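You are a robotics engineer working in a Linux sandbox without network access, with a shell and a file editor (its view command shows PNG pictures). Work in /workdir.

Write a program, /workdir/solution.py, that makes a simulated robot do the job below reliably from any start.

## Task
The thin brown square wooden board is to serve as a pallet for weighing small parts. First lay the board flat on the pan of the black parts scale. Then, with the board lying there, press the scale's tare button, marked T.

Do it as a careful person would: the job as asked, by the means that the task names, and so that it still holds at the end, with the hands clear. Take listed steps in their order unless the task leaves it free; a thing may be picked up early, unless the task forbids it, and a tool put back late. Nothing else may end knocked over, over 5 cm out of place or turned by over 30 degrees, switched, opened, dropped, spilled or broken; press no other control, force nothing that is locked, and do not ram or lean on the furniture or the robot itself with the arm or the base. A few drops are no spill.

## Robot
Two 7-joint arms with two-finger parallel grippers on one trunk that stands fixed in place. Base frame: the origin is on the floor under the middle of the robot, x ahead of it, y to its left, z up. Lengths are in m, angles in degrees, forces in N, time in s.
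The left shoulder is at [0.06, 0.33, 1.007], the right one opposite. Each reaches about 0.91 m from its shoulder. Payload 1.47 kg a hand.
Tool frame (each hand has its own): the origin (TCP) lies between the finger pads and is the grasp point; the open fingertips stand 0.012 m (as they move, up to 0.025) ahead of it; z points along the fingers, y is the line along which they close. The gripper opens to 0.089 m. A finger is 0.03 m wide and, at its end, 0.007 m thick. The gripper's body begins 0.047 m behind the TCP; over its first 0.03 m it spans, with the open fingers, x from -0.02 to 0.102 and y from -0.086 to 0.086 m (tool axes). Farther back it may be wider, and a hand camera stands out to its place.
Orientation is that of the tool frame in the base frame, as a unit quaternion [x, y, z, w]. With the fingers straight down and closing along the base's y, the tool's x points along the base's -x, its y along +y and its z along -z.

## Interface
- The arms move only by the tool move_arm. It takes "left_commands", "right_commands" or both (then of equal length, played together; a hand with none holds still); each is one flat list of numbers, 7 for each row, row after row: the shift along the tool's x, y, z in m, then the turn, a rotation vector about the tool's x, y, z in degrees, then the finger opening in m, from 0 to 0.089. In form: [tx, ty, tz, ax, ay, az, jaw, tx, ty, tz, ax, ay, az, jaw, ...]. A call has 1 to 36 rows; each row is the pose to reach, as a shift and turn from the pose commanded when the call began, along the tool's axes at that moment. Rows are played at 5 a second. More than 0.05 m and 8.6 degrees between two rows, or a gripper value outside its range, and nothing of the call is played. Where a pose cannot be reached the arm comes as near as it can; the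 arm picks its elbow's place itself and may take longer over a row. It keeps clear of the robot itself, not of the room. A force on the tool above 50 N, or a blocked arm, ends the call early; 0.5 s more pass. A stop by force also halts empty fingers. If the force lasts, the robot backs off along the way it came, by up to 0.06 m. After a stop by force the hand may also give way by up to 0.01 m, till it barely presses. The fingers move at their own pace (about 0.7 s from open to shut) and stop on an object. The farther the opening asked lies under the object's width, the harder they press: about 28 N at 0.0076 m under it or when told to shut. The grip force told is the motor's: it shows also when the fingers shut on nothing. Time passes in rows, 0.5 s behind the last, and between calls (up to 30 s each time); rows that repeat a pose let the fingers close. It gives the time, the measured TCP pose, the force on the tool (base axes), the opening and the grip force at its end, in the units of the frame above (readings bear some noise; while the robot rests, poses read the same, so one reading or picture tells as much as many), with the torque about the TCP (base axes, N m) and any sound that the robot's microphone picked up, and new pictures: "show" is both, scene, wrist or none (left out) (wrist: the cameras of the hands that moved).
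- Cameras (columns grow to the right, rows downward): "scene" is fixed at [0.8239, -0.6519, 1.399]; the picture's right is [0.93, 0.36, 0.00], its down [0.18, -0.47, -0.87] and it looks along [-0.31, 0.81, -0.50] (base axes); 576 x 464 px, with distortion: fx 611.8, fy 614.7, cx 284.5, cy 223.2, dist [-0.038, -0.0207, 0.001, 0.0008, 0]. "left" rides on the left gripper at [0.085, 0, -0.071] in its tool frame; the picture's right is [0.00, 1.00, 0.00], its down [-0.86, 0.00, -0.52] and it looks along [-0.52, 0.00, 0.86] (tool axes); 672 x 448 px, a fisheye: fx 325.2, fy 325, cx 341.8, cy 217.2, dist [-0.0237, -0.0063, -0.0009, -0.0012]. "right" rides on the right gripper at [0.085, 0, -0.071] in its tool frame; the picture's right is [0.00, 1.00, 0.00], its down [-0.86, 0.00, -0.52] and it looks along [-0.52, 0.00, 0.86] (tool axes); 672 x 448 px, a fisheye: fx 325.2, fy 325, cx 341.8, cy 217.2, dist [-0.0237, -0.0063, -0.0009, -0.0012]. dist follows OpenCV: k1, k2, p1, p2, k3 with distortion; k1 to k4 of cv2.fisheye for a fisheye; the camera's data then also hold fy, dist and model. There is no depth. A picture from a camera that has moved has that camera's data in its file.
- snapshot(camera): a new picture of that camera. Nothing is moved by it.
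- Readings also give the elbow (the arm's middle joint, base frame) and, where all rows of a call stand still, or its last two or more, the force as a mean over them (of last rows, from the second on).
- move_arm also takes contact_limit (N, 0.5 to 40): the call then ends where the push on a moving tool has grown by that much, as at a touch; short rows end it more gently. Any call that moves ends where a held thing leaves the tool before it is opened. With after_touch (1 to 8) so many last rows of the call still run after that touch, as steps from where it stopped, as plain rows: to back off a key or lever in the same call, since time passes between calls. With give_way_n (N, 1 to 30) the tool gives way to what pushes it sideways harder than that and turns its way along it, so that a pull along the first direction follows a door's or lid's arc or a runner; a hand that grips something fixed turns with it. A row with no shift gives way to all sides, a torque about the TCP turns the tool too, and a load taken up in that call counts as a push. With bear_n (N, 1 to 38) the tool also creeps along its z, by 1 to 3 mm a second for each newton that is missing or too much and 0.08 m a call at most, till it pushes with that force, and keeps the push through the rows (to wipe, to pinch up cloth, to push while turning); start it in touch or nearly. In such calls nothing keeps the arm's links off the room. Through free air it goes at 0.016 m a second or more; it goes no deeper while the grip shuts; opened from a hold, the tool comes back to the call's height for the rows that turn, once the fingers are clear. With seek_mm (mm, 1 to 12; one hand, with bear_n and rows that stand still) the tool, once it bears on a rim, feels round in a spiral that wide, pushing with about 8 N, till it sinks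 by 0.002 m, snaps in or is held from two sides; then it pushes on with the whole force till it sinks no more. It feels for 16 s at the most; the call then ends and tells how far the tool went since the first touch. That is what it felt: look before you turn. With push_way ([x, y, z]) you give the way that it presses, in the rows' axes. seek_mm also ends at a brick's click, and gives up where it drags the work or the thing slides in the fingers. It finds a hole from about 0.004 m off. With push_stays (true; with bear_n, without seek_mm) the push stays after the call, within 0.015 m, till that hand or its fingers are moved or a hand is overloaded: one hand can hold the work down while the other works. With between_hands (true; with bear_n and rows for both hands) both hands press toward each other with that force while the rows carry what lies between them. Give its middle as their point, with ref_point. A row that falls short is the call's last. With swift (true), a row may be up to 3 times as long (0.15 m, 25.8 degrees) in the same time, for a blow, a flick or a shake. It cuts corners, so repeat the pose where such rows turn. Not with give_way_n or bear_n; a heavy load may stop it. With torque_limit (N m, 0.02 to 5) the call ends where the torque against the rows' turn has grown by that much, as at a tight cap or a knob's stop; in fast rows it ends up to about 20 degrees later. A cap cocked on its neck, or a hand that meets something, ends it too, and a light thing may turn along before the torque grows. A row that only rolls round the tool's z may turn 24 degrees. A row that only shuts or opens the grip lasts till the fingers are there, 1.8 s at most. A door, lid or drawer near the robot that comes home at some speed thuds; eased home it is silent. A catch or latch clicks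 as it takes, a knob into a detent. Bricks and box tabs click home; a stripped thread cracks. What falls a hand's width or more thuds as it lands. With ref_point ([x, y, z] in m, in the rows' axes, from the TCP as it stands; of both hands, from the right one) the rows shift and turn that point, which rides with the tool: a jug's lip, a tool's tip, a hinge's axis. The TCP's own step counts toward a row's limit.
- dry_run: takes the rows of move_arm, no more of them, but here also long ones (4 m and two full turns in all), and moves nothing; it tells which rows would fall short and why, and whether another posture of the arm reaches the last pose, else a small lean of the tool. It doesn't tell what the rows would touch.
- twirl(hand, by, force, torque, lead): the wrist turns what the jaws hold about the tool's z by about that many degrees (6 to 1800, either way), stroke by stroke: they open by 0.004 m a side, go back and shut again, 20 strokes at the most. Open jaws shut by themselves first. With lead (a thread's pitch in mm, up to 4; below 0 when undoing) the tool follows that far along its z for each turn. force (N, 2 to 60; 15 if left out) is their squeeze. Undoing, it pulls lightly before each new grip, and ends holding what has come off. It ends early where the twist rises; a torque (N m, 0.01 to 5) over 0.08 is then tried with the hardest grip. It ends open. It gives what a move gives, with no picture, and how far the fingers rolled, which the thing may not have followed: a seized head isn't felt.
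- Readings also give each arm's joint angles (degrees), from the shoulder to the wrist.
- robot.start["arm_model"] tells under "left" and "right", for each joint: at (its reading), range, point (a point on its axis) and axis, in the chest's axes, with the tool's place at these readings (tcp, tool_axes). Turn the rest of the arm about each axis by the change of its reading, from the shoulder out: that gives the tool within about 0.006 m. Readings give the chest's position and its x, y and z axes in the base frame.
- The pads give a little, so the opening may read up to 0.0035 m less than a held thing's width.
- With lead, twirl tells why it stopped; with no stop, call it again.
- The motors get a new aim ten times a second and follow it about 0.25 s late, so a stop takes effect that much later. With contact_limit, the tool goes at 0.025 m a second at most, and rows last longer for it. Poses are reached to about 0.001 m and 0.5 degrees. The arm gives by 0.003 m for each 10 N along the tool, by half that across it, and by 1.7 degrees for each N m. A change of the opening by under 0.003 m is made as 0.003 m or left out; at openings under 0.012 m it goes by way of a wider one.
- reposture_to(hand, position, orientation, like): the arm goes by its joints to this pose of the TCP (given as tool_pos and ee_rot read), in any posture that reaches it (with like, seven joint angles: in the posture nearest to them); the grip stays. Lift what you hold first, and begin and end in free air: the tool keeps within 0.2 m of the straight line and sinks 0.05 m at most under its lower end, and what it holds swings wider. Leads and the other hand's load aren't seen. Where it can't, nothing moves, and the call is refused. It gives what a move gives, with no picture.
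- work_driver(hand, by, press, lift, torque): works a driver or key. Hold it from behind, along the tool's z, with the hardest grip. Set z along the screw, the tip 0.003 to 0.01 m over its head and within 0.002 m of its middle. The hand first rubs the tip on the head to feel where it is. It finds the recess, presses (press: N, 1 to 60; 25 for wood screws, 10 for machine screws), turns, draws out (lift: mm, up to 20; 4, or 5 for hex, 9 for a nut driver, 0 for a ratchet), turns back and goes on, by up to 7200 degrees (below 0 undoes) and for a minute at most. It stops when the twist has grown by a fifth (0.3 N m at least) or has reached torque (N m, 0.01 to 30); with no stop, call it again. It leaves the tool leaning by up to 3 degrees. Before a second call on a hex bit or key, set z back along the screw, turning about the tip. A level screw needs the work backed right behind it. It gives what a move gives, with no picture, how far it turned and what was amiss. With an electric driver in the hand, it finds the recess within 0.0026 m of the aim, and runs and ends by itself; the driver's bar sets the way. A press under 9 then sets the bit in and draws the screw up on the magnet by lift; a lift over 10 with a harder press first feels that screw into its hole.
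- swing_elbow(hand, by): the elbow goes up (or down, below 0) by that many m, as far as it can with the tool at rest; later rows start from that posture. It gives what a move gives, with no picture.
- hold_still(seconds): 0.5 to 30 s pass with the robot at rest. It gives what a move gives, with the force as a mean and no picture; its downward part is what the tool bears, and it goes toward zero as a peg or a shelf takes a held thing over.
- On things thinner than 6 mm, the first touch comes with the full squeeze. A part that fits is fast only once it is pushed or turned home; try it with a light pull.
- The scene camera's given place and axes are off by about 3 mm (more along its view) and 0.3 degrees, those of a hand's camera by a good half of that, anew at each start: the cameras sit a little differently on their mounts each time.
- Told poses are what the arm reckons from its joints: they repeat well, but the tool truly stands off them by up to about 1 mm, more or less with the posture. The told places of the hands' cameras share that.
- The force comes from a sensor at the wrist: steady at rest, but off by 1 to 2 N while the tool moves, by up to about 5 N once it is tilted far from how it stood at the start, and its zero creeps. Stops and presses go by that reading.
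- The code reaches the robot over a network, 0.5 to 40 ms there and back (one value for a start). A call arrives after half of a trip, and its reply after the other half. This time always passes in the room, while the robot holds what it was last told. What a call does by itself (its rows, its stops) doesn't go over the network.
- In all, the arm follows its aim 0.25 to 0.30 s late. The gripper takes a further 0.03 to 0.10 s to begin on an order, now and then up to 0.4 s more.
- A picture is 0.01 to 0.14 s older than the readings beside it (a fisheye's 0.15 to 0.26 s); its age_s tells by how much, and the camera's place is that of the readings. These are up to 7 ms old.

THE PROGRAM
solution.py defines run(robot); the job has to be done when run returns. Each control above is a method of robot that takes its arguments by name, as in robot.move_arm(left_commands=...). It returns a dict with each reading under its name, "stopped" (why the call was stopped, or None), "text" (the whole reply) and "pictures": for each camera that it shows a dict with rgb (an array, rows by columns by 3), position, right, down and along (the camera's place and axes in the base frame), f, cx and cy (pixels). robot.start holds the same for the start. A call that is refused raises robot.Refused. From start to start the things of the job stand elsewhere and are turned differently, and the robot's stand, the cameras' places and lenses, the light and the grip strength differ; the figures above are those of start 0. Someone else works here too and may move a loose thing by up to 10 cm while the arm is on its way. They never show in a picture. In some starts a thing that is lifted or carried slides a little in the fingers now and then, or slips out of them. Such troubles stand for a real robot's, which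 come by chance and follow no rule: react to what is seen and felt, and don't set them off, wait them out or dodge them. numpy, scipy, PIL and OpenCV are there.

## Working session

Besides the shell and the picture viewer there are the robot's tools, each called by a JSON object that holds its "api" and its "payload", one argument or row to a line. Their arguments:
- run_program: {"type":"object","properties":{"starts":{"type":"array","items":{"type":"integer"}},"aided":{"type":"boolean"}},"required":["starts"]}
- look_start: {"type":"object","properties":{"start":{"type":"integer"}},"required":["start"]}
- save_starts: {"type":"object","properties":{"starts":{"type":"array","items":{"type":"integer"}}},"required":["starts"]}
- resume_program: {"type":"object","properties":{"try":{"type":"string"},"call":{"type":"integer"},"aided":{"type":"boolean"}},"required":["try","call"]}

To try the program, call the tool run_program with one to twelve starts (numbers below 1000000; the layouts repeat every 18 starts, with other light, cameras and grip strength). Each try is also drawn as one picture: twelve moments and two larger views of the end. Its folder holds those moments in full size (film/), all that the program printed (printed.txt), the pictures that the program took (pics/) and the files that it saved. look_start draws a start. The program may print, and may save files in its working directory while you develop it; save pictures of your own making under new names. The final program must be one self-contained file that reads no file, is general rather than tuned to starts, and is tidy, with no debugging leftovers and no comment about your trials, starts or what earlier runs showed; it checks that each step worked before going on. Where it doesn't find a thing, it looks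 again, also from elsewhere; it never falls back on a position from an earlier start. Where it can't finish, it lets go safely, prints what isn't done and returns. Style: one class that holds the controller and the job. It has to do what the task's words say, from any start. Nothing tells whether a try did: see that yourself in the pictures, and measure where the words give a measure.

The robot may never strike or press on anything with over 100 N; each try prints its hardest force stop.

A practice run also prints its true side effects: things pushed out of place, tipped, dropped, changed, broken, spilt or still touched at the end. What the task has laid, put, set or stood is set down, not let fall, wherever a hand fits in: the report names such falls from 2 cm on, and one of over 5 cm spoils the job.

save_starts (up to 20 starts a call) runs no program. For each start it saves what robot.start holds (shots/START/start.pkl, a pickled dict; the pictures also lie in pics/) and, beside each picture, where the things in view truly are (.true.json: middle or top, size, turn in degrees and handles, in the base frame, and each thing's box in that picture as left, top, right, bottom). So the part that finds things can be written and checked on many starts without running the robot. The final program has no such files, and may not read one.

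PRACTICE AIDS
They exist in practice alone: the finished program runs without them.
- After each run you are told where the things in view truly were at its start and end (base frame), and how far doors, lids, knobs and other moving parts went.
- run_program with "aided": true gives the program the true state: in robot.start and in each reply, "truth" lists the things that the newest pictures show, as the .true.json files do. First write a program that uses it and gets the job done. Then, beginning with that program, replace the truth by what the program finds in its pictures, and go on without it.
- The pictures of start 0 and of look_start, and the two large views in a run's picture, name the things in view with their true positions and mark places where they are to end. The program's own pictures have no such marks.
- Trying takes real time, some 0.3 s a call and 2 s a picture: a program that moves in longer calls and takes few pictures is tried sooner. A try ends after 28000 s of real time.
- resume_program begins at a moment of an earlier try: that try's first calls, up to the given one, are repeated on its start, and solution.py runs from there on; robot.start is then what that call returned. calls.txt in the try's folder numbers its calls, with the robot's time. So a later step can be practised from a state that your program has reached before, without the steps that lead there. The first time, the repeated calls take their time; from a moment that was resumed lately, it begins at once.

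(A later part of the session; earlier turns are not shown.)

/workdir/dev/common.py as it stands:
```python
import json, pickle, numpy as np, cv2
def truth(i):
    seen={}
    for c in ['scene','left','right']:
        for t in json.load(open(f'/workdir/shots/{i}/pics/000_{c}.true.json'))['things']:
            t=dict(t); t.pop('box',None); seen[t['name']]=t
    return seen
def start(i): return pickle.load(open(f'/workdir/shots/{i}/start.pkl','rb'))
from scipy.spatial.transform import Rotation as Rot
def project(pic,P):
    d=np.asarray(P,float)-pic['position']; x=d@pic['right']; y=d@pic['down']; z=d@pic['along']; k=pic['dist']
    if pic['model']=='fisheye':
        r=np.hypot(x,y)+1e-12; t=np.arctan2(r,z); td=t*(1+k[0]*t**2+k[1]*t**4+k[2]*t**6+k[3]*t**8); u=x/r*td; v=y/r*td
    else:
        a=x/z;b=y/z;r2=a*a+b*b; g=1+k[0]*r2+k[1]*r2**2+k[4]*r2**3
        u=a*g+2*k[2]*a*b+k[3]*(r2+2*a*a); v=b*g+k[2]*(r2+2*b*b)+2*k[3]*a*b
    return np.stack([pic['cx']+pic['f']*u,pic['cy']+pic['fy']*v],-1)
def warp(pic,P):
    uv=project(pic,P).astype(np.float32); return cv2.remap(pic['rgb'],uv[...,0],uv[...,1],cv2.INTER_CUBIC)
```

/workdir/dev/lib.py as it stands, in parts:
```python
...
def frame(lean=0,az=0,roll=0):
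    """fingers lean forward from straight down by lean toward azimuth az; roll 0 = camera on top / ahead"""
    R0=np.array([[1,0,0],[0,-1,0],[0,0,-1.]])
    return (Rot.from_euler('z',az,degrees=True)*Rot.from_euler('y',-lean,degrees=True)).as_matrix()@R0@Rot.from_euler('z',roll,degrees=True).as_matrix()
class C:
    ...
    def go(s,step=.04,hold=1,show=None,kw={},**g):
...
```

{"api": "resume_program", "payload": {
  "try": "runs/004_start4",
  "call": 18,
  "aided": true
}}

```text
start 4: the program ran to its end; ended at 53 s after 23 calls; force stops 0; side effects: none; picture: runs/005_start4/film.png
truly, at the start (base frame, m): birdhouse roof middle [0.542, 0.035, 0.865], turned 1.0 degrees; parts scale pan top [0.848, 0.08, 0.878], turned -90.0 degrees; parts scale tare button middle [0.744, 0.025, 0.879], slid to -0.0 (shut 0.0, open 0.002); enamel can middle [0.65, 0.24, 0.921], turned -90.0 degrees; wax tin middle [0.59, -0.26, 0.873], turned -90.0 degrees; paint mixer timer middle [0.704, 0.46, 0.91], turned to 0.0 degrees (shut 0.0, open 270.0); paint mixer door middle [0.721, 0.526, 1.121], turned to 0.0 degrees (shut 0.0, open 105.0)
truly, at the end (base frame, m): birdhouse roof middle [0.851, 0.081, 0.883], turned 2.0 degrees; parts scale pan top [0.848, 0.08, 0.878], turned -90.0 degrees; parts scale tare button middle [0.744, 0.025, 0.879], slid to -0.0 (shut 0.0, open 0.002); parts scale middle [0.83, 0.08, 0.869], turned -90.0 degrees; enamel can middle [0.65, 0.24, 0.921], turned -90.0 degrees; wax tin middle [0.59, -0.26, 0.873], turned -90.0 degrees; paint mixer door middle [0.721, 0.526, 1.121], turned to 0.0 degrees (shut 0.0, open 105.0); paint mixer timer middle [0.704, 0.46, 0.91], turned to 0.0 degrees (shut 0.0, open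 270.0); shop rag middle [0.77, -0.399, 0.861], its own corners [[0.638, -0.365, 0.861], [0.64, -0.367, 0.863], [0.875, -0.32, 0.863], [0.874, -0.318, 0.861]], 52% lying open; 16 mm bearing drawer middle [1.07, 0.079, 1.083], slid to 0.0 (shut 0.0, open 0.115)
truly, parts that move: parts scale tare button slides from 0 (shut) to 2 (open) mm: -0 at the start, -0 to 2 on the way, -0 at the end; paint mixer timer turns from 0 (shut) to 270 (open) degrees: 0 at the start, 0 to 0 on the way, 0 at the end; paint mixer door turns from 0 (shut) to 105 (open) degrees: 0 at the start, 0 to 0 on the way, 0 at the end; knobs drawer slides from 0 (shut) to 408 (open) mm: 0 at the start, 0 to 0 on the way, 0 at the end; shims drawer slides from 0 (shut) to 408 (open) mm: 0 at the start, 0 to 0 on the way, 0 at the end; seeds drawer slides from 0 (shut) to 408 (open) mm: -0 at the start, -0 to -0 on the way, -0 at the end; 16 mm bearing drawer slides from 0 (shut) to 115 (open) mm: 0 at the start, 0 to 0 on the way, 0 at the end
5, 64.6] None
right err [0.7 0.3 0.1] 0.12 F [0.2, -0.1, -0.9] T [0.01, -0.06, 0.01] q [4.1, 54.2, 46.1, 69.0, -71.4, 52.2, 65.6] None
0.004 [0.7447 0.0253 0.8851] [-0.0] []
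right err [-0.3  0.1  0.3] 0.02 F [0.8, 0.2, -0.8] T [-0.03, 0.02, -0.01] q [4.0, 54.1, 46.0, 69.5, -71.5, 51.9, 65.9] None
0.002 [0.7437 0.0251 0.8833] [-0.0] []
right err [-0.3 -0.1  0.2] 0.02 F [0.8, 0.1, -0.9] T [-0.02, 0.02, 0.0] q [4.0, 54.1, 46.0, 69.6, -71.6, 51.8, 66.0] None
0.001 [0.7437 0.0249 0.8822] [-0.0] []
right err [ 0.6 -0.7  0.1] 0.12 F [0.1, -0.3, -1.1] T [0.03, -0.08, 0.03] q [4.0, 54.2, 45.9, 69.5, -71.6, 51.7, 66.0] None
0 [0.7446 0.0243 0.8811] [-0.0] []
right err [-0.6  0.2 -0.1] 0.02 F [0.2, -0.2, -0.5] T [0.03, -0.03, 0.03] q [4.0, 54.2, 45.8, 69.7, -71.7, 51.6, 66.3] None
-0.001 [0.7434 0.0252 0.8799] [-0.0] []
right err [-0.6  0.   0.1] 0.12 F [0.4, -0.3, -0.2] T [0.03, -0.07, 0.03] q [4.0, 54.2, 45.7, 69.7, -71.8, 51.5, 66.4] None
-0.002 [0.7434 0.025  0.8791] [-0.0] []
right err [0.5 0.3 0. ] 0.52 F [0.3, 1.2, 1.4] T [0.02, -0.03, 0.0] q [3.9, 54.4, 45.8, 69.7, -71.8, 51.0, 65.9] None
-0.003 [0.7445 0.0253 0.878 ] [0.0012] ['heard: click']
right err [0.6 0.  0.6] 0.3 F [0.6, 0.8, 1.5] T [0.01, -0.06, -0.01] q [4.4, 54.7, 45.6, 69.1, -71.6, 51.9, 65.9] None
-0.004 [0.7446 0.025  0.8776] [0.0016] []
right err [-0.6 -0.4  1. ] 0.23 F [0.8, 0.6, 2.8] T [-0.04, -0.03, -0.04] q [4.0, 54.2, 45.4, 70.1, -72.0, 50.9, 66.9] None
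-0.005 [0.7434 0.0246 0.877 ] [0.002] []
right err [ 0.3  0.6 -2.7] 0.25 F [0.4, -0.1, -0.5] T [0.01, -0.01, 0.01] q [4.6, 53.2, 46.1, 68.2, -69.9, 53.4, 64.3] None
clock: 51.4
left_tool_pos: [0.5005, 0.2498, 1.13]
left_ee_rot: [0.977, 0.001, 0.215, 0.0]
left_contact_force: [0.3, 0.1, 0.1]
left_torque: [-0.03, 0.06, 0.0]
left_opening: 0.0
left_finger_force: 23.0
left_joint angles: [8.6, -24.5, 3.3, 122.7, -4.3, 57.5, 13.6]
left_elbow: [-0.0131, 0.3378, 1.2948]
right_tool_pos: [0.7431, 0.0256, 0.928]
right_ee_rot: [0.954, 0.0, 0.3, 0.002]
right_contact_force: [0.4, -0.1, -0.5]
right_torque: [0.01, -0.01, 0.01]
right_opening: 0.0
right_finger_force: 19.1
right_joint angles: [4.6, 53.2, 46.1, 68.2, -69.9, 53.4, 64.3]
right_elbow: [0.3132, -0.2719, 1.1529]
right joints allow a turn about the tool's z of: [110.0, -240.0]
chest position: [-0.0001, 0.0, 1.007]
chest axes: [[1.0, 0.0, 0.0], [0.0, 1.0, 0.0], [0.0, 0.0, 1.0]]
right err [-0.2 -0.5  0.2] 0.14 F [0.1, -0.1, -0.8] T [0.01, -0.06, 0.02] q [-12.9, 36.4, 55.1, 87.8, -63.0, 51.0, 62.6] None
```

```bash
cd /workdir/runs/005_start4; head -14 printed.txt | cut -c1-500; python3 -c "
import cv2,numpy as np
ims=[cv2.imread(f'{k}.png') for k in ('a','b','c','l0')]
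cv2.imwrite('/workdir/dev/t.png',np.vstack([np.hstack(ims[:2]),np.hstack(ims[2:])]))
"
```

```text
clock: 32.6
left_tool_pos: [0.8473, 0.1571, 0.9091]
left_ee_rot: [0.954, 0.013, 0.301, -0.012]
left_contact_force: [-0.2, 1.3, 0.8]
left_torque: [0.01, 0.05, 0.01]
left_opening: 0.0
left_finger_force: 22.4
left_joint angles: [13.2, 52.2, 1.2, 62.3, -19.3, 33.0, 28.3]
left_elbow: [0.3168, 0.2689, 1.1451]
right_tool_pos: [0.8441, 0.0049, 0.9082]
right_ee_rot: [0.907, 0.006, 0.422, 0.007]
right_contact_force: [0.4, -1.2, -0.7]
right_torque: [-0.03, -0.05, 0.0]
right_opening: 0.0
```

View /workdir/dev/t.png

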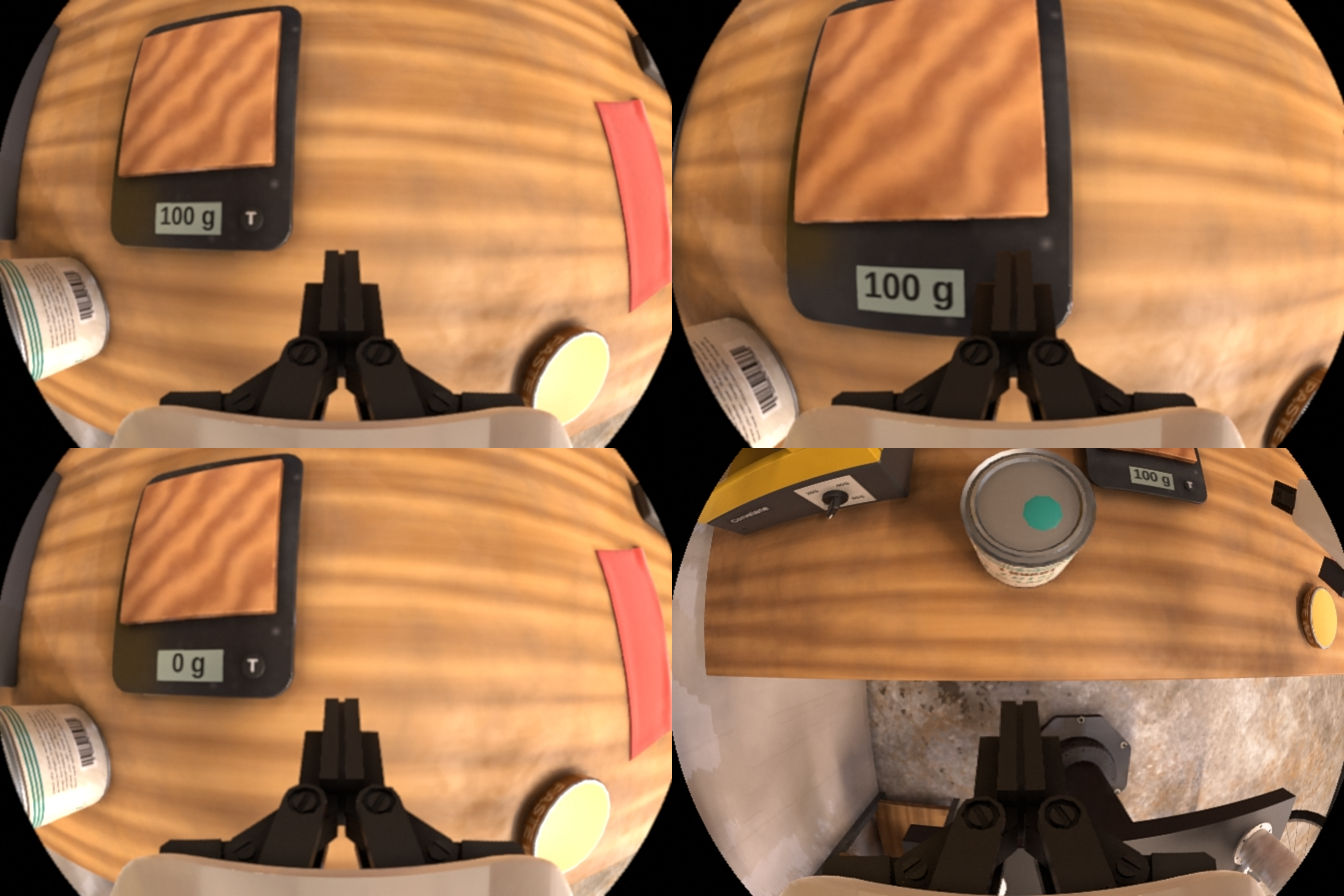

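```bash
cd /workdir; sed -n 15,30p runs/005_start4/printed.txt | cut -c1-400; cat > dev/e4.py <<'E'
def tr(c,name='birdhouse roof'):
    r=c.r.snapshot(camera='scene')
    for t in r['truth']:
        if t['name']==name: print('TRUTH',t['centre'],t['yaw'],t['tilt']); return t
def run(robot):
    c=C(robot)
    T={t['name']:t for t in robot.start['truth']}
    b=np.array(T['birdhouse roof']['centre']); yaw=(T['birdhouse roof']['yaw']+45)%90-45
    h='right'
    q7=robot.start['right_joint angles'][6]
    c.go(right=(np.array([.42,-.3,1.1]),frame(0,90 if q7<0 else -90),.07))
    def pose(ctr,az,z,lean=25):
        R=frame(lean,az); return np.array([ctr[0],ctr[1],z])-R@np.array([-.016,0,.019]),R
    c.go(right=pose(b,yaw,1.0))
    c.go(right=pose(b,yaw,.88))
    c.go(right=pose(b,yaw,.86),step=.004,kw=dict(contact_limit=2)); print(c.last['stopped'])
    p,R=c.pose(h); print(p+R@np.array([-.016,0,.019]))
    for F,d,az in ((4,[0,.03,0],0),(4,[-.08,0,0],-yaw),(8,[-.05,.06,0],20),(2,[0,.04,0],-20)):
        p,R=c.pose(h); n=16; tip=[-.016,0,.019]
        rows=[float(x) for k in [0,0,0]+list(range(1,n+1))+[n] for x in list(R.T@np.array(d)*k/n)+list(R.T@np.array([0,0,az*k/n]))+[.07]]
        c.last=robot.move_arm(right_commands=rows,bear_n=F,push_way=[float(x) for x in R.T@np.array([0,0,-1.])],ref_point=tip)
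        print(F,d,az,c.last['right_contact_force'],c.last['stopped'],(c.pose(h)[0]+c.pose(h)[1]@tip).round(4),c.last['text'][-200:]); tr(c)
E
cat dev/lib.py dev/e4.py > solution.py
```

```text
right_finger_force: 19.1
right_joint angles: [10.4, 68.6, 39.9, 46.5, -84.9, 42.4, 64.9]
right_elbow: [0.3371, -0.2449, 1.076]
left joints allow a turn about the tool's z of: [220.0, -170.0]
right joints allow a turn about the tool's z of: [110.0, -240.0]
chest position: [-0.0001, 0.0, 1.007]
chest axes: [[1.0, 0.0, 0.0], [0.0, 1.0, 0.0], [0.0, 0.0, 1.0]]
stopped in row 4 (left hand): the force on the tool changed by as much as was asked; the commanded pose now lies on the row's line, as far along as the tool got
left err [ 0.1 -1.1  0.4] 0.34 F [0.5, -0.1, 0.0] T [0.01, 0.07, 0.02] q [11.9, 51.4, 1.7, 63.7, -18.9, 32.2, 27.2] None
right err [-0.3  0.4  0. ] 0.26 F [0.2, -0.5, -0.6] T [0.03, -0.07, 0.05] q [8.2, 66.6, 39.6, 50.3, -85.2, 41.1, 66.2] None
TRUTH {'name': 'birdhouse roof', 'centre': [0.851, 0.081, 0.883], 'size': [0.14, 0.14, 0.011], 'yaw': 2.0, 'tilt': 0, 'foot_top_z': [0.878, 0.889]}
left err [-0.3  0.1 -0.3] 0.11 F [0.8, 0.0, -0.5] T [-0.01, 0.08, 0.0] q [12.0, 38.9, 3.0, 68.6, -17.5, 39.8, 25.4] None
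right err [0.3 0.3 0.2] 0.11 F [0.3, 0.0, -0.7] T [-0.01, -0.07, 0.0] q [4.9, 53.3, 42.5, 59.5, -78.5, 46.3, 63.4] None
left err [-0.3  0.   0.2] 0.26 F [0.5, -0.2, 0.2] T [0.03, 0.07, 0.01] q [8.6, -24.7, 3.2, 122.8, -4.3, 57.4, 13.5] None
right err [-0.2  0.4  0. ] 0.02 F [0.5, 0.0, -0.9] T [-0.01, -0.02, 0.0] q [-12.3, 36.2, 54.3, 87.7, -62.6, 50.8, 62.4] None
right err [-0.2 -0.6 -0.7] 0.12 F [0.1, 0.0, -0.9] T [-0.01, -0.07, 0.01] q [3.7, 53.2, 47.2, 68.7, -70.6, 53.5, 64.6] None
```

{"api": "run_program", "payload": {
  "starts": [6],
  "aided": true
}}

```text
start 6: the program ran to its end; ended at 28 s after 12 calls; force stops 0; side effects: birdhouse roof is still touched; picture: runs/006_start6/film.png
truly, at the start (base frame, m): birdhouse roof middle [0.694, -0.154, 0.865], turned 109.0 degrees; parts scale pan top [0.798, 0.08, 0.878], turned -90.0 degrees; parts scale tare button middle [0.694, 0.025, 0.879], slid to -0.0 (shut 0.0, open 0.002); wax pad middle [0.54, -0.7, 0.874]; enamel can middle [0.6, 0.24, 0.921], turned -90.0 degrees; bag of screws middle [0.6, -0.9, 0.867], turned -80.0 degrees; wax tin middle [0.54, -0.26, 0.873], turned -90.0 degrees
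truly, at the end (base frame, m): birdhouse roof middle [0.566, -0.04, 0.865], turned 101.0 degrees; parts scale pan top [0.798, 0.08, 0.878], turned -90.0 degrees; parts scale tare button middle [0.694, 0.025, 0.879], slid to -0.0 (shut 0.0, open 0.002); knobs drawer middle [0.666, -0.15, 0.723], slid to 0.0 (shut 0.0, open 0.408); parts scale middle [0.78, 0.08, 0.869], turned -90.0 degrees; wax tin middle [0.54, -0.26, 0.873], turned -90.0 degrees; enamel can middle [0.6, 0.24, 0.921], turned -90.0 degrees; shims drawer middle [0.666, -0.15, 0.59], slid to 0.0 (shut 0.0, open 0.408); shop rag middle [0.72, -0.399, 0.861], its own corners [[0.588, -0.365, 0.861], [0.59, -0.367, 0.863], [0.825, -0.32, 0.863], [0.824, -0.318, 0.861]], 52% lying open
truly, parts that move: parts scale tare button slides from 0 (shut) to 2 (open) mm: -0 at the start, -0 to -0 on the way, -0 at the end; knobs drawer slides from 0 (shut) to 408 (open) mm: 0 at the start, 0 to 0 on the way, 0 at the end; 22 mm bearing drawer slides from 0 (shut) to 115 (open) mm: 0 at the start, 0 to 0 on the way, 0 at the end; 26 mm bearing drawer slides from 0 (shut) to 115 (open) mm: 0 at the start, 0 to 0 on the way, 0 at the end; M10 washer drawer slides from 0 (shut) to 115 (open) mm: 0 at the start, 0 to 0 on the way, 0 at the end; M12 washer drawer slides from 0 (shut) to 115 (open) mm: 0 at the start, 0 to 0 on the way, 0 at the end; 19 mm bearing drawer slides from 0 (shut) to 115 (open) mm: 0 at the start, 0 to 0 on the way, 0 at the end; 28 mm bearing drawer slides from 0 (shut) to 115 (open) mm: 0 at the start, 0 to 0 on the way, 0 at the end
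right err [0.  0.1 0.4] 0.35 F [0.1, -0.1, 0.1] T [0.01, 0.01, 0.0] q [-11.8, -22.8, 13.0, 116.8, 4.8, 85.7, 89.8] None
right err [-0.   0.3  1.1] 0.35 F [0.2, -0.1, 0.2] T [0.0, 0.03, 0.0] q [-2.8, 19.7, 21.1, 92.5, -7.9, 43.9, 1.3] None
right err [-0.3  0.2 -0.1] 0.28 F [0.2, -0.3, 0.2] T [0.03, 0.03, 0.01] q [-1.0, 27.0, 18.0, 102.5, -12.1, 27.1, 3.8] None
right err [ 0.2 -0.2 10.1] 0.18 F [0.6, -0.4, 0.8] T [0.0, 0.05, 0.02] q [-0.7, 27.9, 17.5, 102.8, -12.6, 25.8, 4.1] stopped in row 5 (right hand): the force on the tool changed by as much as was asked; the commanded pose now lies on the row's line, as far along as the tool got
stopped in row 5 (right hand): the force on the tool changed by as much as was asked; the commanded pose now lies on the row's line, as far along as the tool got
[ 0.69420092 -0.15416585  0.87010972]
4 [0, 0.03, 0] 0 [-0.2, -1.6, 4.2] None [ 0.6954 -0.1248  0.8697] bow: [0.2471, -0.3038, 1.237]
right joints allow a turn about the tool's z of: [210.0, -210.0]
chest position: [0.0, 0.0, 1.0071]
chest axes: [[1.0, 0.0, 0.0001], [0.0, 1.0, 0.0], [-0.0001, 0.0, 1.0]]
TRUTH [0.695, -0.126, 0.865] 109.0 0
4 [-0.08, 0, 0] -19.0 [2.2, 0.4, 4.2] None [ 0.6159 -0.1233  0.8698] _elbow: [0.1861, -0.2871, 1.2729]
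right joints allow a turn about the tool's z of: [190.0, -240.0]
chest position: [0.0001, 0.0, 1.0071]
chest axes: [[1.0, 0.0, 0.0], [0.0, 1.0, 0.0], [0.0, 0.0, 1.0]]
TRUTH [0.617, -0.124, 0.865] 90.0 0
8 [-0.05, 0.06, 0] 20 [0.0, 0.2, 8.3] None [ 0.5659 -0.0618  0.8696] lbow: [0.169, -0.289, 1.2808]
right joints allow a turn about the tool's z of: [210.0, -230.0]
chest position: [0.0, 0.0, 1.0071]
chest axes: [[1.0, 0.0, 0.0002], [0.0, 1.0, 0.0], [-0.0002, 0.0, 1.0]]
TRUTH [0.569, -0.063, 0.865] 106.0 0
2 [0, 0.04, 0] -20 [1.0, -0.8, 2.9] None [ 0.5648 -0.0245  0.8701] ht_elbow: [0.1781, -0.262, 1.272]
right joints allow a turn about the tool's z of: [180.0, -250.0]
chest position: [0.0001, 0.0, 1.0071]
chest axes: [[1.0, 0.0, 0.0], [0.0, 1.0, 0.0], [0.0, 0.0, 1.0]]
TRUTH [0.566, -0.04, 0.865] 101.0 0
```

```bash
cd /workdir; cat > dev/aided.py <<'E'
import pickle, numpy as np
from scipy.spatial.transform import Rotation as Rot
SIDE={'left':1,'right':-1}; TIP=np.array([-.015,0,.0245]); UP=np.array([0,0,1.])
def axes(lean,heading): return Rot.from_euler('yz',[-lean,heading],degrees=True).as_matrix()@np.diag([1.,-1,-1])
def turn(a): return Rot.from_euler('z',a,degrees=True).as_matrix()
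def quarter(a): return (a+45)%90-45
class Job:
    def __init__(s,robot):
        s.robot=robot; s.state=robot.start; s.jaw=dict(left=0.,right=0.); s.n=0; s.level=.86; s.T={}; s.keep('start')
    def keep(s,tag):
        for t in s.state['truth']: s.T[t['name']]=t
        pickle.dump(dict(pictures=s.state['pictures'],truth=dict(s.T),fresh=[t['name'] for t in s.state['truth']],tag=tag),open(f'v{s.n:02d}_{tag}.pkl','wb')); s.n+=1
        t=s.T['birdhouse roof']; print(tag,t['centre'],t['yaw'],t['tilt'],s.T['parts scale pan']['top'],s.T['enamel can']['centre'] if 'enamel can' in s.T else '',s.state['left_contact_force'],s.state['right_contact_force'])
    def pose(s,h):
        R=Rot.from_quat(s.state[h+'_ee_rot']).as_matrix(); return np.array(s.state[h+'_tool_pos'])+R@TIP,R
    def go(s,*stops,step=.035,hold=1,**opt):
        now={h:s.pose(h) for h in stops[0]}; path=[]
        for stop in stops:
            d={h:(stop[h][0]-now[h][0],Rot.from_matrix(now[h][1].T@stop[h][1]).as_rotvec()) for h in now}
            n=int(max(max(np.linalg.norm(a)/step,np.degrees(np.linalg.norm(b))/8) for a,b in d.values()))+1
            path+=[{h:(now[h][0]+d[h][0]*k/n,now[h][1]@Rot.from_rotvec(d[h][1]*k/n).as_matrix()) for h in now} for k in range(1,n+1)]
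            now=stop
        path+=path[-1:]*hold
        while path:
            part,path=path[:36],path[36:]; cmd={}
            for h in now:
                p0,R0=s.pose(h)
                cmd[h+'_commands']=[float(v) for row in part for v in (*R0.T@(row[h][0]-row[h][1]@TIP-p0+R0@TIP),*Rot.from_matrix(R0.T@row[h][1]).as_rotvec(degrees=True),s.jaw[h])]
            s.state=s.robot.move_arm(**cmd,**{k:v for k,v in opt.items() if k!='show' or not path})
            if s.state['stopped']: print('stopped',s.state['stopped'][:80]); return False
        err={h:round(1000*float(np.linalg.norm(s.pose(h)[0]-now[h][0])),1) for h in now}
        if max(err.values())>2.5: print('SHORT',err,s.state['text'].split('chest axes')[-1][50:])
        return True
    def reach(s,h,tip,R):
        sh=np.array([.06,SIDE[h]*.33,1.007]); v=sh-(tip-R@(TIP+[0,0,.247])); a=v@R[:,2]
        return .649-np.hypot(a,np.linalg.norm(v-a*R[:,2])-.076)
    def grip(s,h,c,yaw,lean,gap):
        t=np.tan(np.radians(lean)); return np.array(c)+turn(yaw)@[-.003*(1/t-t),SIDE[h]*(.076+gap),0],axes(lean,yaw)
    def lookout(s): return {h:(np.array([.5,SIDE[h]*.14,1.10]),axes(45,0)) for h in SIDE}
    def carry(s,c0,stops,step=.012,**opt):
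        rows=[];now=np.zeros(4)
        for st in stops:
            st=np.array(st,float); n=int(max(np.linalg.norm(st[:3]-now[:3])/step,abs(st[3]-now[3])/3))+1
            rows+=[now+(st-now)*k/n for k in range(1,n+1)]; now=st
        rows+=rows[-1:]
        cmd={h+'_commands':[float(v) for r in rows for v in (*s.pose(h)[1].T@r[:3],*s.pose(h)[1].T@UP*r[3],0)] for h in SIDE}
        p,R=s.pose('right')
        s.state=s.robot.move_arm(**cmd,between_hands=True,bear_n=12,ref_point=[float(v) for v in R.T@(c0-p)+TIP],**opt)
        print('carry',len(rows),s.state['stopped'],'gap',round(float(np.linalg.norm(s.pose('left')[0]-s.pose('right')[0])),4),s.state['text'].split('chest axes')[-1][50:])
    def run(s):
        half={h:(np.array([.43,SIDE[h]*.2,1.1]),axes(0,90*SIDE[h]*np.sign(s.state[h+'_joint angles'][6]))) for h in SIDE}
        s.go(half,{h:(np.array([.45,SIDE[h]*.18,1.1]),axes(15,0)) for h in SIDE},s.lookout(),hold=2,show='both'); s.keep('survey')
        pan=np.array(s.T['parts scale pan']['top'])
        for k in range(3):
            b=np.array(s.T['birdhouse roof']['centre']); b[2]=.86; yaw=quarter(s.T['birdhouse roof']['yaw'])
            lean={h:next((l for l in range(25,60,5) if min(s.reach(h,*s.grip(h,c+UP*.03,y,l,0)) for c,y in((b,yaw),(pan,0)))>.015),55) for h in SIDE}
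            print('lean',lean,yaw)
            at=lambda z,gap:{h:s.grip(h,b+UP*z,yaw,lean[h],gap) for h in SIDE}
            if k==0:
                r=s.robot.dry_run(**{h+'_commands':[float(v) for p,R in [at(.002,0)[h]] for p0,R0 in [s.pose(h)] for v in (*R0.T@(p-R@TIP-p0+R0@TIP),*Rot.from_matrix(R0.T@R).as_rotvec(degrees=True),0)] for h in SIDE}); print(r)
            s.go(at(.15,.015),at(.06,.013),hold=2,show='both'); s.keep('hover')
            if np.linalg.norm(np.array(s.T['birdhouse roof']['centre'])[:2]-b[:2])<.004: break
            print('MOVED'); s.go(at(.15,.015))
        s.go(at(.02,.013)); s.go(at(-.008,.013),step=.004,contact_limit=3)
        print('touch',[s.pose(h)[0][2].round(4) for h in SIDE])
        s.go(at(.002,.013),at(.002,.004),step=.005,hold=2,show='both'); s.keep('low')
        s.carry(b,[(0,0,0,0)]*6)
        s.carry(b,[(0,0,.03,0),(0,0,.03,0)],step=.006,show='both'); s.keep('lifted')
        d=pan-b
        s.carry(b+UP*.03,[(d[0]/2,d[1]/2,0,-yaw),(d[0],d[1],0,-yaw)],show='both'); s.keep('above')
        s.carry(pan,[(0,0,-.009,0)],step=.003)
        s.carry(pan,[(0,0,-.008,0)],step=.001,contact_limit=3); print([s.pose(h)[0].round(4) for h in SIDE])
        now={h:s.pose(h) for h in SIDE}; off=lambda v:{h:(now[h][0]+[v[0],SIDE[h]*v[1],v[2]],now[h][1]) for h in SIDE}
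        s.go(off((0,.01,.001)),step=.003); s.go(off((0,.012,.06)),off((-.1,.012,.18)),s.lookout(),hold=2,show='both'); s.keep('placed')
        B=np.array(s.T['parts scale tare button']['handles'][0]); R=axes(35,0)
        s.go({'right':(B+[-.04,-.05,.1],R)},hold=2,show='both'); s.keep('button')
        s.go({'right':(B+UP*.012,R)}); s.go({'right':(B-UP*.008,R)},step=.002,contact_limit=5); print(s.pose('right')[0],s.state['right_contact_force'],[l for l in s.state['text'].split('\n') if 'heard' in l])
        s.go({'right':(B+UP*.03,R)},{'right':(B+[-.04,-.05,.1],R)},hold=2,show='both'); s.keep('tared')
def run(robot): Job(robot).run()
E
cp dev/aided.py solution.py
```

```text
(no output)
```

{"api": "run_program", "payload": {
  "starts": [15,5],
  "aided": true
}}

```text
start 15: the program ran to its end; ended at 42 s after 17 calls; force stops 0; side effects: none; picture: runs/007_start15/film.png
truly, at the start (base frame, m): birdhouse roof middle [0.524, 0.052, 0.865], turned 40.0 degrees; parts scale pan top [0.798, 0.13, 0.878], turned -90.0 degrees; parts scale tare button middle [0.694, 0.075, 0.879], slid to -0.0 (shut 0.0, open 0.002); wax tin middle [0.54, -0.21, 0.873], turned -90.0 degrees; enamel can middle [0.6, 0.29, 0.921], turned -90.0 degrees
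truly, at the end (base frame, m): birdhouse roof middle [0.792, 0.13, 0.883], turned 0.0 degrees; parts scale pan top [0.798, 0.13, 0.878], turned -90.0 degrees; parts scale tare button middle [0.694, 0.075, 0.879], slid to -0.0 (shut 0.0, open 0.002); parts scale middle [0.78, 0.13, 0.869], turned -90.0 degrees; enamel can middle [0.6, 0.29, 0.921], turned -90.0 degrees; wax tin middle [0.54, -0.21, 0.873], turned -90.0 degrees; ball bearing middle [1.003, 0.06, 1.072], turned -75.0 degrees; 19 mm bearing drawer middle [1.02, 0.035, 1.083], slid to 0.0 (shut 0.0, open 0.115); 22 mm bearing drawer middle [1.02, -0.059, 1.083], slid to 0.0 (shut 0.0, open 0.115); 16 mm bearing drawer middle [1.02, 0.129, 1.083], slid to 0.0 (shut 0.0, open 0.115); M8 washer drawer middle [1.02, 0.035, 1.151], slid to 0.0 (shut 0.0, open 0.115); M10 washer drawer middle [1.02, -0.059, 1.151], slid to 0.0 (shut 0.0, open 0.115); shop rag middle [0.72, -0.349, 0.861], its own corners [[0.588, -0.315, 0.861], [0.59, -0.317, 0.863], [0.825, -0.27, 0.863], [0.824, -0.268, 0.861]], 52% lying open; M6 washer drawer middle [1.02, 0.129, 1.151], slid to 0.0 (shut 0.0, open 0.115); 26 mm bearing drawer middle [1.02, -0.153, 1.083], slid to 0.0 (shut 0.0, open 0.115); M8 brass drawer middle [1.02, 0.035, 1.219], slid to 0.0 (shut 0.0, open 0.115)
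truly, parts that move: parts scale tare button slides from 0 (shut) to 2 (open) mm: -0 at the start, -0 to 1.5 on the way, -0 at the end; paint mixer timer turns from 0 (shut) to 270 (open) degrees: 0 at the start, 0 to 0 on the way, 0 at the end; 19 mm bearing drawer slides from 0 (shut) to 115 (open) mm: 0 at the start, 0 to 0 on the way, 0 at the end; 16 mm bearing drawer slides from 0 (shut) to 115 (open) mm: 0 at the start, 0 to 0 on the way, 0 at the end; 22 mm bearing drawer slides from 0 (shut) to 115 (open) mm: 0 at the start, 0 to 0 on the way, 0 at the end; M6 washer drawer slides from 0 (shut) to 115 (open) mm: 0 at the start, 0 to 0 on the way, 0 at the end; M8 washer drawer slides from 0 (shut) to 115 (open) mm: 0 at the start, 0 to 0 on the way, 0 at the end; M10 washer drawer slides from 0 (shut) to 115 (open) mm: 0 at the start, 0 to 0 on the way, 0 at the end
utton', 'centre': [0.694, 0.075, 0.879], 'handles': [[0.694, 0.075, 0.881]], 'moves': 'slides', 'axis': [0.0, 0.0, -1.0], 'now': -0.0, 'shut_open': [0.0, 0.002]}, {'name': 'wax tin', 'centre': [0.54, -0.21, 0.873], 'size': [0.104, 0.104, 0.026], 'yaw': -90.0, 'tilt': 0, 'foot_top_z': [0.86, 0.886]}, {'name': 'enamel can', 'centre': [0.6, 0.29, 0.921], 'size': [0.108, 0.108, 0.122], 'yaw': -90.0, 'tilt': 0, 'foot_top_z': [0.86, 0.982]}, {'name': 'parts scale', 'centre': [0.78, 0.13, 0.869], 'size': [0.17, 0.22, 0.018], 'yaw': -90.0, 'tilt': 0, 'foot_top_z': [0.86, 0.878]}, {'name': 'shop rag', 'centre': [0.72, -0.349, 0.861], 'corners': [[0.851, -0.384, 0.861], [0.824, -0.268, 0.861], [0.588, -0.315, 0.861], [0.615, -0.433, 0.861]], 'top_z': 0.869, 'own_corners': [[0.588, -0.315, 0.861], [0.59, -0.317, 0.863], [0.825, -0.27, 0.863], [0.824, -0.268, 0.861]], 'lies_open': 0.52}], 'pictures': {}}
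hover [0.524, 0.052, 0.865] 40.0 0 [0.798, 0.13, 0.878] [0.6, 0.29, 0.921] [-0.3, -0.4, 0.1] [0.2, -0.1, 0.2]
stopped stopped in row 8 (right hand): the force on the tool changed by as much as was a
touch [np.float64(0.8593), np.float64(0.8601)]
low [0.524, 0.052, 0.865] 40.0 0 [0.798, 0.13, 0.878] [0.6, 0.29, 0.921] [-0.2, -0.3, 0.0] [0.6, -0.1, 0.1]
carry 7 None gap 0.1521 0.0, 1.0]]
carry 8 None gap 0.1521 0]]
lifted [0.526, 0.05, 0.893] 39.0 1 [0.798, 0.13, 0.878] [0.6, 0.29, 0.921] [-8.1, 8.8, -0.8] [7.8, -9.3, -0.1]
carry 27 None gap 0.1506 0]]
above [0.792, 0.13, 0.895] 0.0 4 [0.798, 0.13, 0.878] [0.6, 0.29, 0.921] [-0.5, 11.5, 0.0] [0.5, -11.8, -0.9]
carry 4 None gap 0.1509 0]]
carry 10 stopped in row 4 (right hand): the force on the tool changed by as much as was asked; the commanded pose now lies on the row's line, as far along as the tool got gap 0.1527 0]]
stopped in row 4 (right hand): the force on the tool changed by as much as was asked; the commanded pose now lies on the row's line, as far along as the tool got
[array([0.7874, 0.2065, 0.8831]), array([0.7911, 0.0538, 0.8799])]
placed [0.792, 0.13, 0.883] 0.0 0 [0.798, 0.13, 0.878] [0.6, 0.29, 0.921] [-0.4, -0.5, 0.1] [0.3, -0.2, 0.0]
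button [0.792, 0.13, 0.883] 0.0 0 [0.798, 0.13, 0.878] [0.6, 0.29, 0.921] [-0.6, -0.5, 0.0] [0.5, -0.1, 0.2]
stopped stopped in row 11 (right hand): the force on the tool changed by as much as was 
[0.69464869 0.07543918 0.87893272] [0.7, -0.2, 2.2] ['heard: click']
tared [0.792, 0.13, 0.883] 0.0 0 [0.798, 0.13, 0.878] [0.6, 0.29, 0.921] [-0.4, -0.5, 0.2] [0.5, -0.2, 0.3]

start 5: the program ran to its end; ended at 45 s after 17 calls; force stops 0; side effects: none; picture: runs/007_start5/film.png
truly, at the start (base frame, m): birdhouse roof middle [0.727, -0.155, 0.865], turned -3.0 degrees; parts scale pan top [0.798, 0.13, 0.878], turned -90.0 degrees; parts scale tare button middle [0.694, 0.075, 0.879], slid to -0.0 (shut 0.0, open 0.002); wax pad middle [0.54, -0.65, 0.874]; bag of screws middle [0.6, -0.85, 0.867], turned -80.0 degrees; enamel can middle [0.6, 0.29, 0.921], turned -90.0 degrees; oil measuring jug middle [0.79, -0.72, 0.925], turned -90.0 degrees; chain bath tin middle [0.77, -0.56, 0.89], turned -90.0 degrees; angles drawer middle [0.666, -0.72, 0.723], slid to 0.0 (shut 0.0, open 0.408); steel mending plate middle [0.78, -0.91, 0.863], turned -90.0 degrees
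truly, at the end (base frame, m): birdhouse roof middle [0.8, 0.13, 0.883], turned -3.0 degrees; parts scale pan top [0.798, 0.13, 0.878], turned -90.0 degrees; parts scale tare button middle [0.694, 0.075, 0.879], slid to -0.0 (shut 0.0, open 0.002); parts scale middle [0.78, 0.13, 0.869], turned -90.0 degrees; enamel can middle [0.6, 0.29, 0.921], turned -90.0 degrees; wax tin middle [0.54, -0.21, 0.873], turned -90.0 degrees; 19 mm bearing drawer middle [1.02, 0.035, 1.083], slid to 0.0 (shut 0.0, open 0.115); 22 mm bearing drawer middle [1.02, -0.059, 1.083], slid to 0.0 (shut 0.0, open 0.115); 16 mm bearing drawer middle [1.02, 0.129, 1.083], slid to 0.0 (shut 0.0, open 0.115); M8 washer drawer middle [1.02, 0.035, 1.151], slid to 0.0 (shut 0.0, open 0.115); M10 washer drawer middle [1.02, -0.059, 1.151], slid to 0.0 (shut 0.0, open 0.115); shop rag middle [0.72, -0.349, 0.861], its own corners [[0.588, -0.315, 0.861], [0.59, -0.317, 0.863], [0.825, -0.27, 0.863], [0.824, -0.268, 0.861]], 52% lying open; M6 washer drawer middle [1.02, 0.129, 1.151], slid to 0.0 (shut 0.0, open 0.115); 26 mm bearing drawer middle [1.02, -0.153, 1.083], slid to 0.0 (shut 0.0, open 0.115); M8 brass drawer middle [1.02, 0.035, 1.219], slid to 0.0 (shut 0.0, open 0.115); M10 brass drawer middle [1.02, -0.059, 1.219], slid to 0.0 (shut 0.0, open 0.115)
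truly, parts that move: parts scale tare button slides from 0 (shut) to 2 (open) mm: -0 at the start, -0 to 0.6 on the way, -0 at the end; angles drawer slides from 0 (shut) to 408 (open) mm: 0 at the start, 0 to 0 on the way, 0 at the end; 22 mm bearing drawer slides from 0 (shut) to 115 (open) mm: 0 at the start, 0 to 0 on the way, 0 at the end; 28 mm bearing drawer slides from 0 (shut) to 115 (open) mm: 0 at the start, 0 to 0 on the way, 0 at the end; 19 mm bearing drawer slides from 0 (shut) to 115 (open) mm: 0 at the start, 0 to 0 on the way, 0 at the end; 26 mm bearing drawer slides from 0 (shut) to 115 (open) mm: 0 at the start, 0 to 0 on the way, 0 at the end; M10 washer drawer slides from 0 (shut) to 115 (open) mm: 0 at the start, 0 to 0 on the way, 0 at the end; 32 mm bearing drawer slides from 0 (shut) to 115 (open) mm: 0 at the start, 0 to 0 on the way, 0 at the end
94, 0.075, 0.881]], 'moves': 'slides', 'axis': [0.0, 0.0, -1.0], 'now': -0.0, 'shut_open': [0.0, 0.002]}, {'name': 'wax tin', 'centre': [0.54, -0.21, 0.873], 'size': [0.104, 0.104, 0.026], 'yaw': -90.0, 'tilt': 0, 'foot_top_z': [0.86, 0.886]}, {'name': 'enamel can', 'centre': [0.6, 0.29, 0.921], 'size': [0.108, 0.108, 0.122], 'yaw': -90.0, 'tilt': 0, 'foot_top_z': [0.86, 0.982]}, {'name': 'parts scale', 'centre': [0.78, 0.13, 0.869], 'size': [0.17, 0.22, 0.018], 'yaw': -90.0, 'tilt': 0, 'foot_top_z': [0.86, 0.878]}, {'name': 'shop rag', 'centre': [0.72, -0.349, 0.861], 'corners': [[0.851, -0.384, 0.861], [0.824, -0.268, 0.861], [0.588, -0.315, 0.861], [0.615, -0.433, 0.861]], 'top_z': 0.869, 'own_corners': [[0.588, -0.315, 0.861], [0.59, -0.317, 0.863], [0.825, -0.27, 0.863], [0.824, -0.268, 0.861]], 'lies_open': 0.52}], 'pictures': {}}
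SHORT {'left': 94.8, 'right': 88.7} 0]]
hover [0.727, -0.155, 0.865] -3.0 0 [0.798, 0.13, 0.878] [0.6, 0.29, 0.921] [0.1, 0.7, 0.4] [2.6, 0.6, -0.7]
stopped stopped in row 8 (right hand): the force on the tool changed by as much as was a
touch [np.float64(0.8597), np.float64(0.8598)]
low [0.727, -0.155, 0.865] -3.0 0 [0.798, 0.13, 0.878] [0.6, 0.29, 0.921] [0.1, 0.6, 0.3] [2.7, 0.5, -0.8]
carry 7 None gap 0.1521 0.0, 1.0]]
carry 8 None gap 0.1516 0]]
lifted [0.729, -0.157, 0.894] -3.0 0 [0.798, 0.13, 0.878] [0.6, 0.29, 0.921] [0.7, 12.9, -0.2] [1.9, -11.8, -1.2]
carry 27 None gap 0.1518 0.0, 1.0]]
above [0.799, 0.131, 0.893] -2.0 5 [0.798, 0.13, 0.878] [0.6, 0.29, 0.921] [-0.1, 11.4, -1.4] [2.6, -11.1, -0.5]
carry 4 None gap 0.1515 0.0, 1.0]]
carry 10 stopped in row 5 (left hand): the force on the tool changed by as much as was asked; the commanded pose now lies on the row's line, as far along as the tool got gap 0.1536 0.0, 1.0]]
stopped in row 5 (left hand): the force on the tool changed by as much as was asked; the commanded pose now lies on the row's line, as far along as the tool got
[array([0.7985, 0.2072, 0.8796]), array([0.7959, 0.0537, 0.8826])]
placed [0.8, 0.13, 0.883] -3.0 0 [0.798, 0.13, 0.878] [0.6, 0.29, 0.921] [-0.1, 1.1, 0.1] [3.0, 0.6, -0.6]
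button [0.8, 0.13, 0.883] -3.0 0 [0.798, 0.13, 0.878] [0.6, 0.29, 0.921] [-0.2, 1.3, 0.1] [2.1, 0.5, -0.7]
stopped stopped in row 12 (right hand): the force on the tool changed by as much as was 
[0.6943218  0.0757279  0.87962449] [1.7, -0.2, 1.8] ['heard: click']
tared [0.8, 0.13, 0.883] -3.0 0 [0.798, 0.13, 0.878] [0.6, 0.29, 0.921] [-0.2, 1.2, 0.4] [2.2, 0.5, -0.7]
```

```bash
cd /workdir; grep -v "^{" runs/007_start5/printed.txt | head -5 | cut -c1-300;  grep "^{" runs/007_start5/printed.txt | cut -c1-700; grep "^{" runs/007_start15/printed.txt | cut -c1-400; cat runs/007_start5/calls.txt | head -5; python3 - <<'E'
import sys; sys.path.insert(0,'dev')
from common import *
import glob
ims=[]
for r in ('007_start5','007_start15'):
    row=[]
    for tag,c in(('survey','right'),('above','left'),('tared','right')):
        d=pickle.load(open(glob.glob(f'runs/{r}/v*_{tag}.pkl')[0],'rb')); row.append(cv2.resize(d['pictures'][c]['rgb'],None,fx=.7,fy=.7,interpolation=cv2.INTER_AREA))
    ims.append(np.hstack(row))
cv2.imwrite('dev/t.png',np.vstack(ims)[...,::-1])
E
```

```text
start [0.727, -0.155, 0.865] -3.0 0 [0.798, 0.13, 0.878] [0.6, 0.29, 0.921] [0.0, 0.0, 0.0] [0.0, 0.0, 0.0]
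survey [0.727, -0.155, 0.865] -3.0 0 [0.798, 0.13, 0.878] [0.6, 0.29, 0.921] [-0.4, 1.1, 0.3] [3.1, 0.5, -0.6]
lean {'left': 25, 'right': 40} -3.0
SHORT {'left': 94.8, 'right': 88.7} 0]]
hover [0.727, -0.155, 0.865] -3.0 0 [0.798, 0.13, 0.878] [0.6, 0.29, 0.921] [0.1, 0.7, 0.4] [2.6, 0.6, -0.7]
{'stopped': None, 'text': 'every row is in reach', 'every row is in reach': '', 'truth': [{'name': 'birdhouse roof', 'centre': [0.727, -0.155, 0.865], 'size': [0.14, 0.14, 0.011], 'yaw': -3.0, 'tilt': 0, 'foot_top_z': [0.86, 0.871]}, {'name': 'parts scale pan', 'top': [0.798, 0.13, 0.878], 'size': [0.146, 0.14], 'yaw': -90.0}, {'name': 'parts scale tare button', 'centre': [0.694, 0.075, 0.879], 'handles': [[0.694, 0.075, 0.881]], 'moves': 'slides', 'axis': [0.0, 0.0, -1.0], 'now': -0.0, 'shut_open': [0.0, 0.002]}, {'name': 'wax tin', 'centre': [0.54, -0.21, 0.873], 'size': [0.104, 0.104, 0.026], 'yaw': -90.0, 'tilt': 0, 'foot_top_z': [0.86, 0.886]}, {'name': 'enamel can', 'centre': [0.6, 0.2
{'stopped': None, 'text': 'every row is in reach', 'every row is in reach': '', 'truth': [{'name': 'birdhouse roof', 'centre': [0.524, 0.052, 0.865], 'size': [0.14, 0.14, 0.011], 'yaw': 40.0, 'tilt': 0, 'foot_top_z': [0.86, 0.871]}, {'name': 'parts scale pan', 'top': [0.798, 0.13, 0.878], 'size': [0.146, 0.14], 'yaw': -90.0}, {'name': 'parts scale tare button', 'centre': [0.694, 0.075, 0.879], 'ha
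1 7.0 s move_arm
2 7.1 s dry_run
3 10.5 s move_arm
4 12.8 s move_arm
5 15.0 s move_arm
```

View /workdir/dev/t.png

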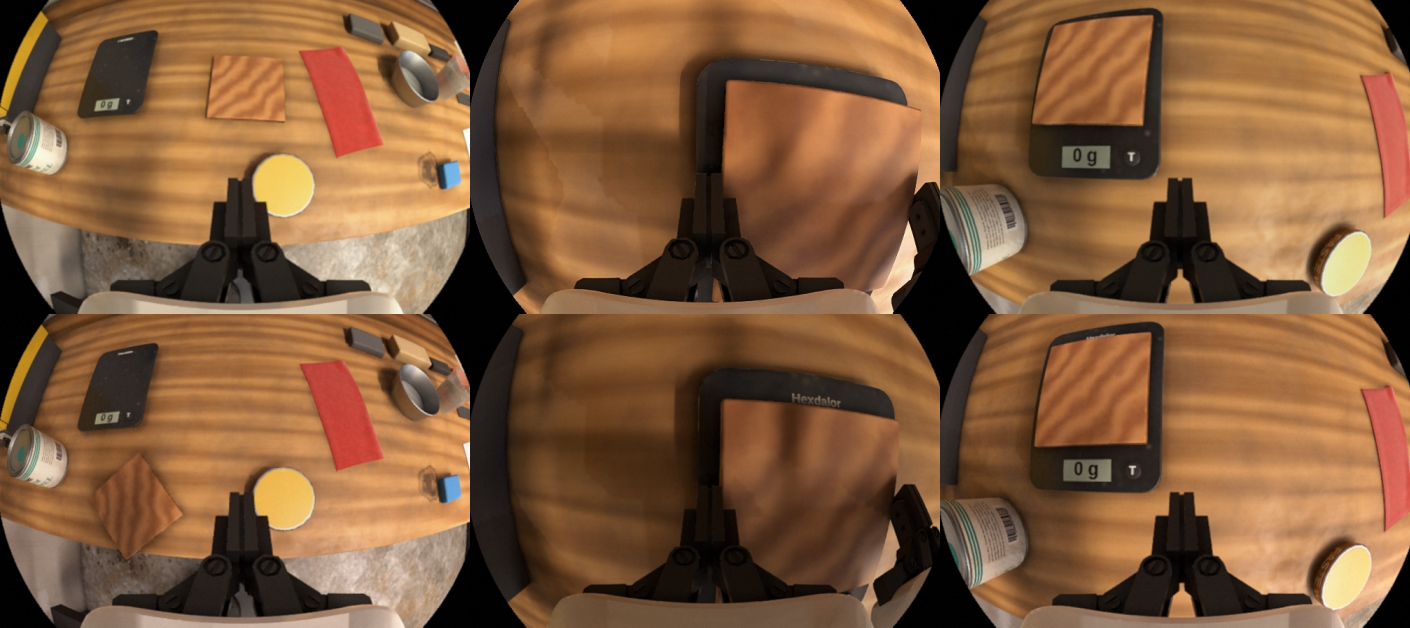

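```bash
cd /workdir; python3 - <<'E'
src=open('dev/aided.py').read()
src=src[:src.index('    def run(s):')]+'''    def rep(s,tag):
        t=[t for t in s.robot.snapshot(camera='scene')['truth'] if t['name']=='birdhouse roof']
        t=(t or [t for t in s.robot.snapshot(camera='left')['truth'] if t['name']=='birdhouse roof'])[0]
        o=''
        for h in SIDE:
            p,R=s.pose(h); o+=f" | {(p*1000).round(1)} {Rot.from_matrix(R@np.diag([1,-1,-1])).as_euler('xyz',degrees=True).round(1)}"
        print(tag,t['centre'],t['yaw'],t['tilt'],t['foot_top_z'],o)
    def run(s):
        half={h:(np.array([.43,SIDE[h]*.2,1.1]),axes(0,90*SIDE[h]*np.sign(s.state[h+'_joint angles'][6]))) for h in SIDE}
        s.go(half,{h:(np.array([.45,SIDE[h]*.18,1.1]),axes(15,0)) for h in SIDE},s.lookout())
        pan=np.array(s.T['parts scale pan']['top'])
        for lean,dx,F in CASES:
            t=[t for t in s.robot.snapshot(camera='right')['truth'] if t['name']=='birdhouse roof'][0]
            b=np.array(t['centre']); b[2]=.86; yaw=quarter(t['yaw']); lean=dict(zip(SIDE,lean)); s.F=F
            at=lambda z,gap:{h:s.grip(h,b+UP*z+[dx,0,0],yaw,lean[h],gap) for h in SIDE}
            if not s.n>1:
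                s.go(at(.15,.013)); print([l for l in s.state['text'].split('\\n') if ': ' not in l or len(l)>90]); s.n=2
            s.go(at(.06,.013)); s.go(at(.002,.013),at(.002,.004),step=.01)
            print(lean,dx,F)
            s.carry(b,[(0,0,0,0)]*6)
            s.carry(b,[(0,0,.035,0),(0,0,.035,0)],step=.006); s.rep('lifted')
            d=pan-b
            s.carry(b+UP*.03,[(d[0],d[1],0,0)]); s.rep('there')
            s.carry(pan,[(-d[0],-d[1],0,0)]); s.rep('back')
            s.carry(b,[(0,0,-.034,0)],step=.006)
            s.go(at(.003,.013),step=.005); s.go(at(.06,.013))
CASES=[((25,40),0,12),((25,40),.004,12),((25,40),0,22),((35,45),0,12)]
def run(robot): Job(robot).run()
'''
src=src.replace('bear_n=12','bear_n=s.F').replace("        print('carry'","        if s.state['stopped']: print('carry'")
open('solution.py','w').write(src)
E
```

```text
(no output)
```

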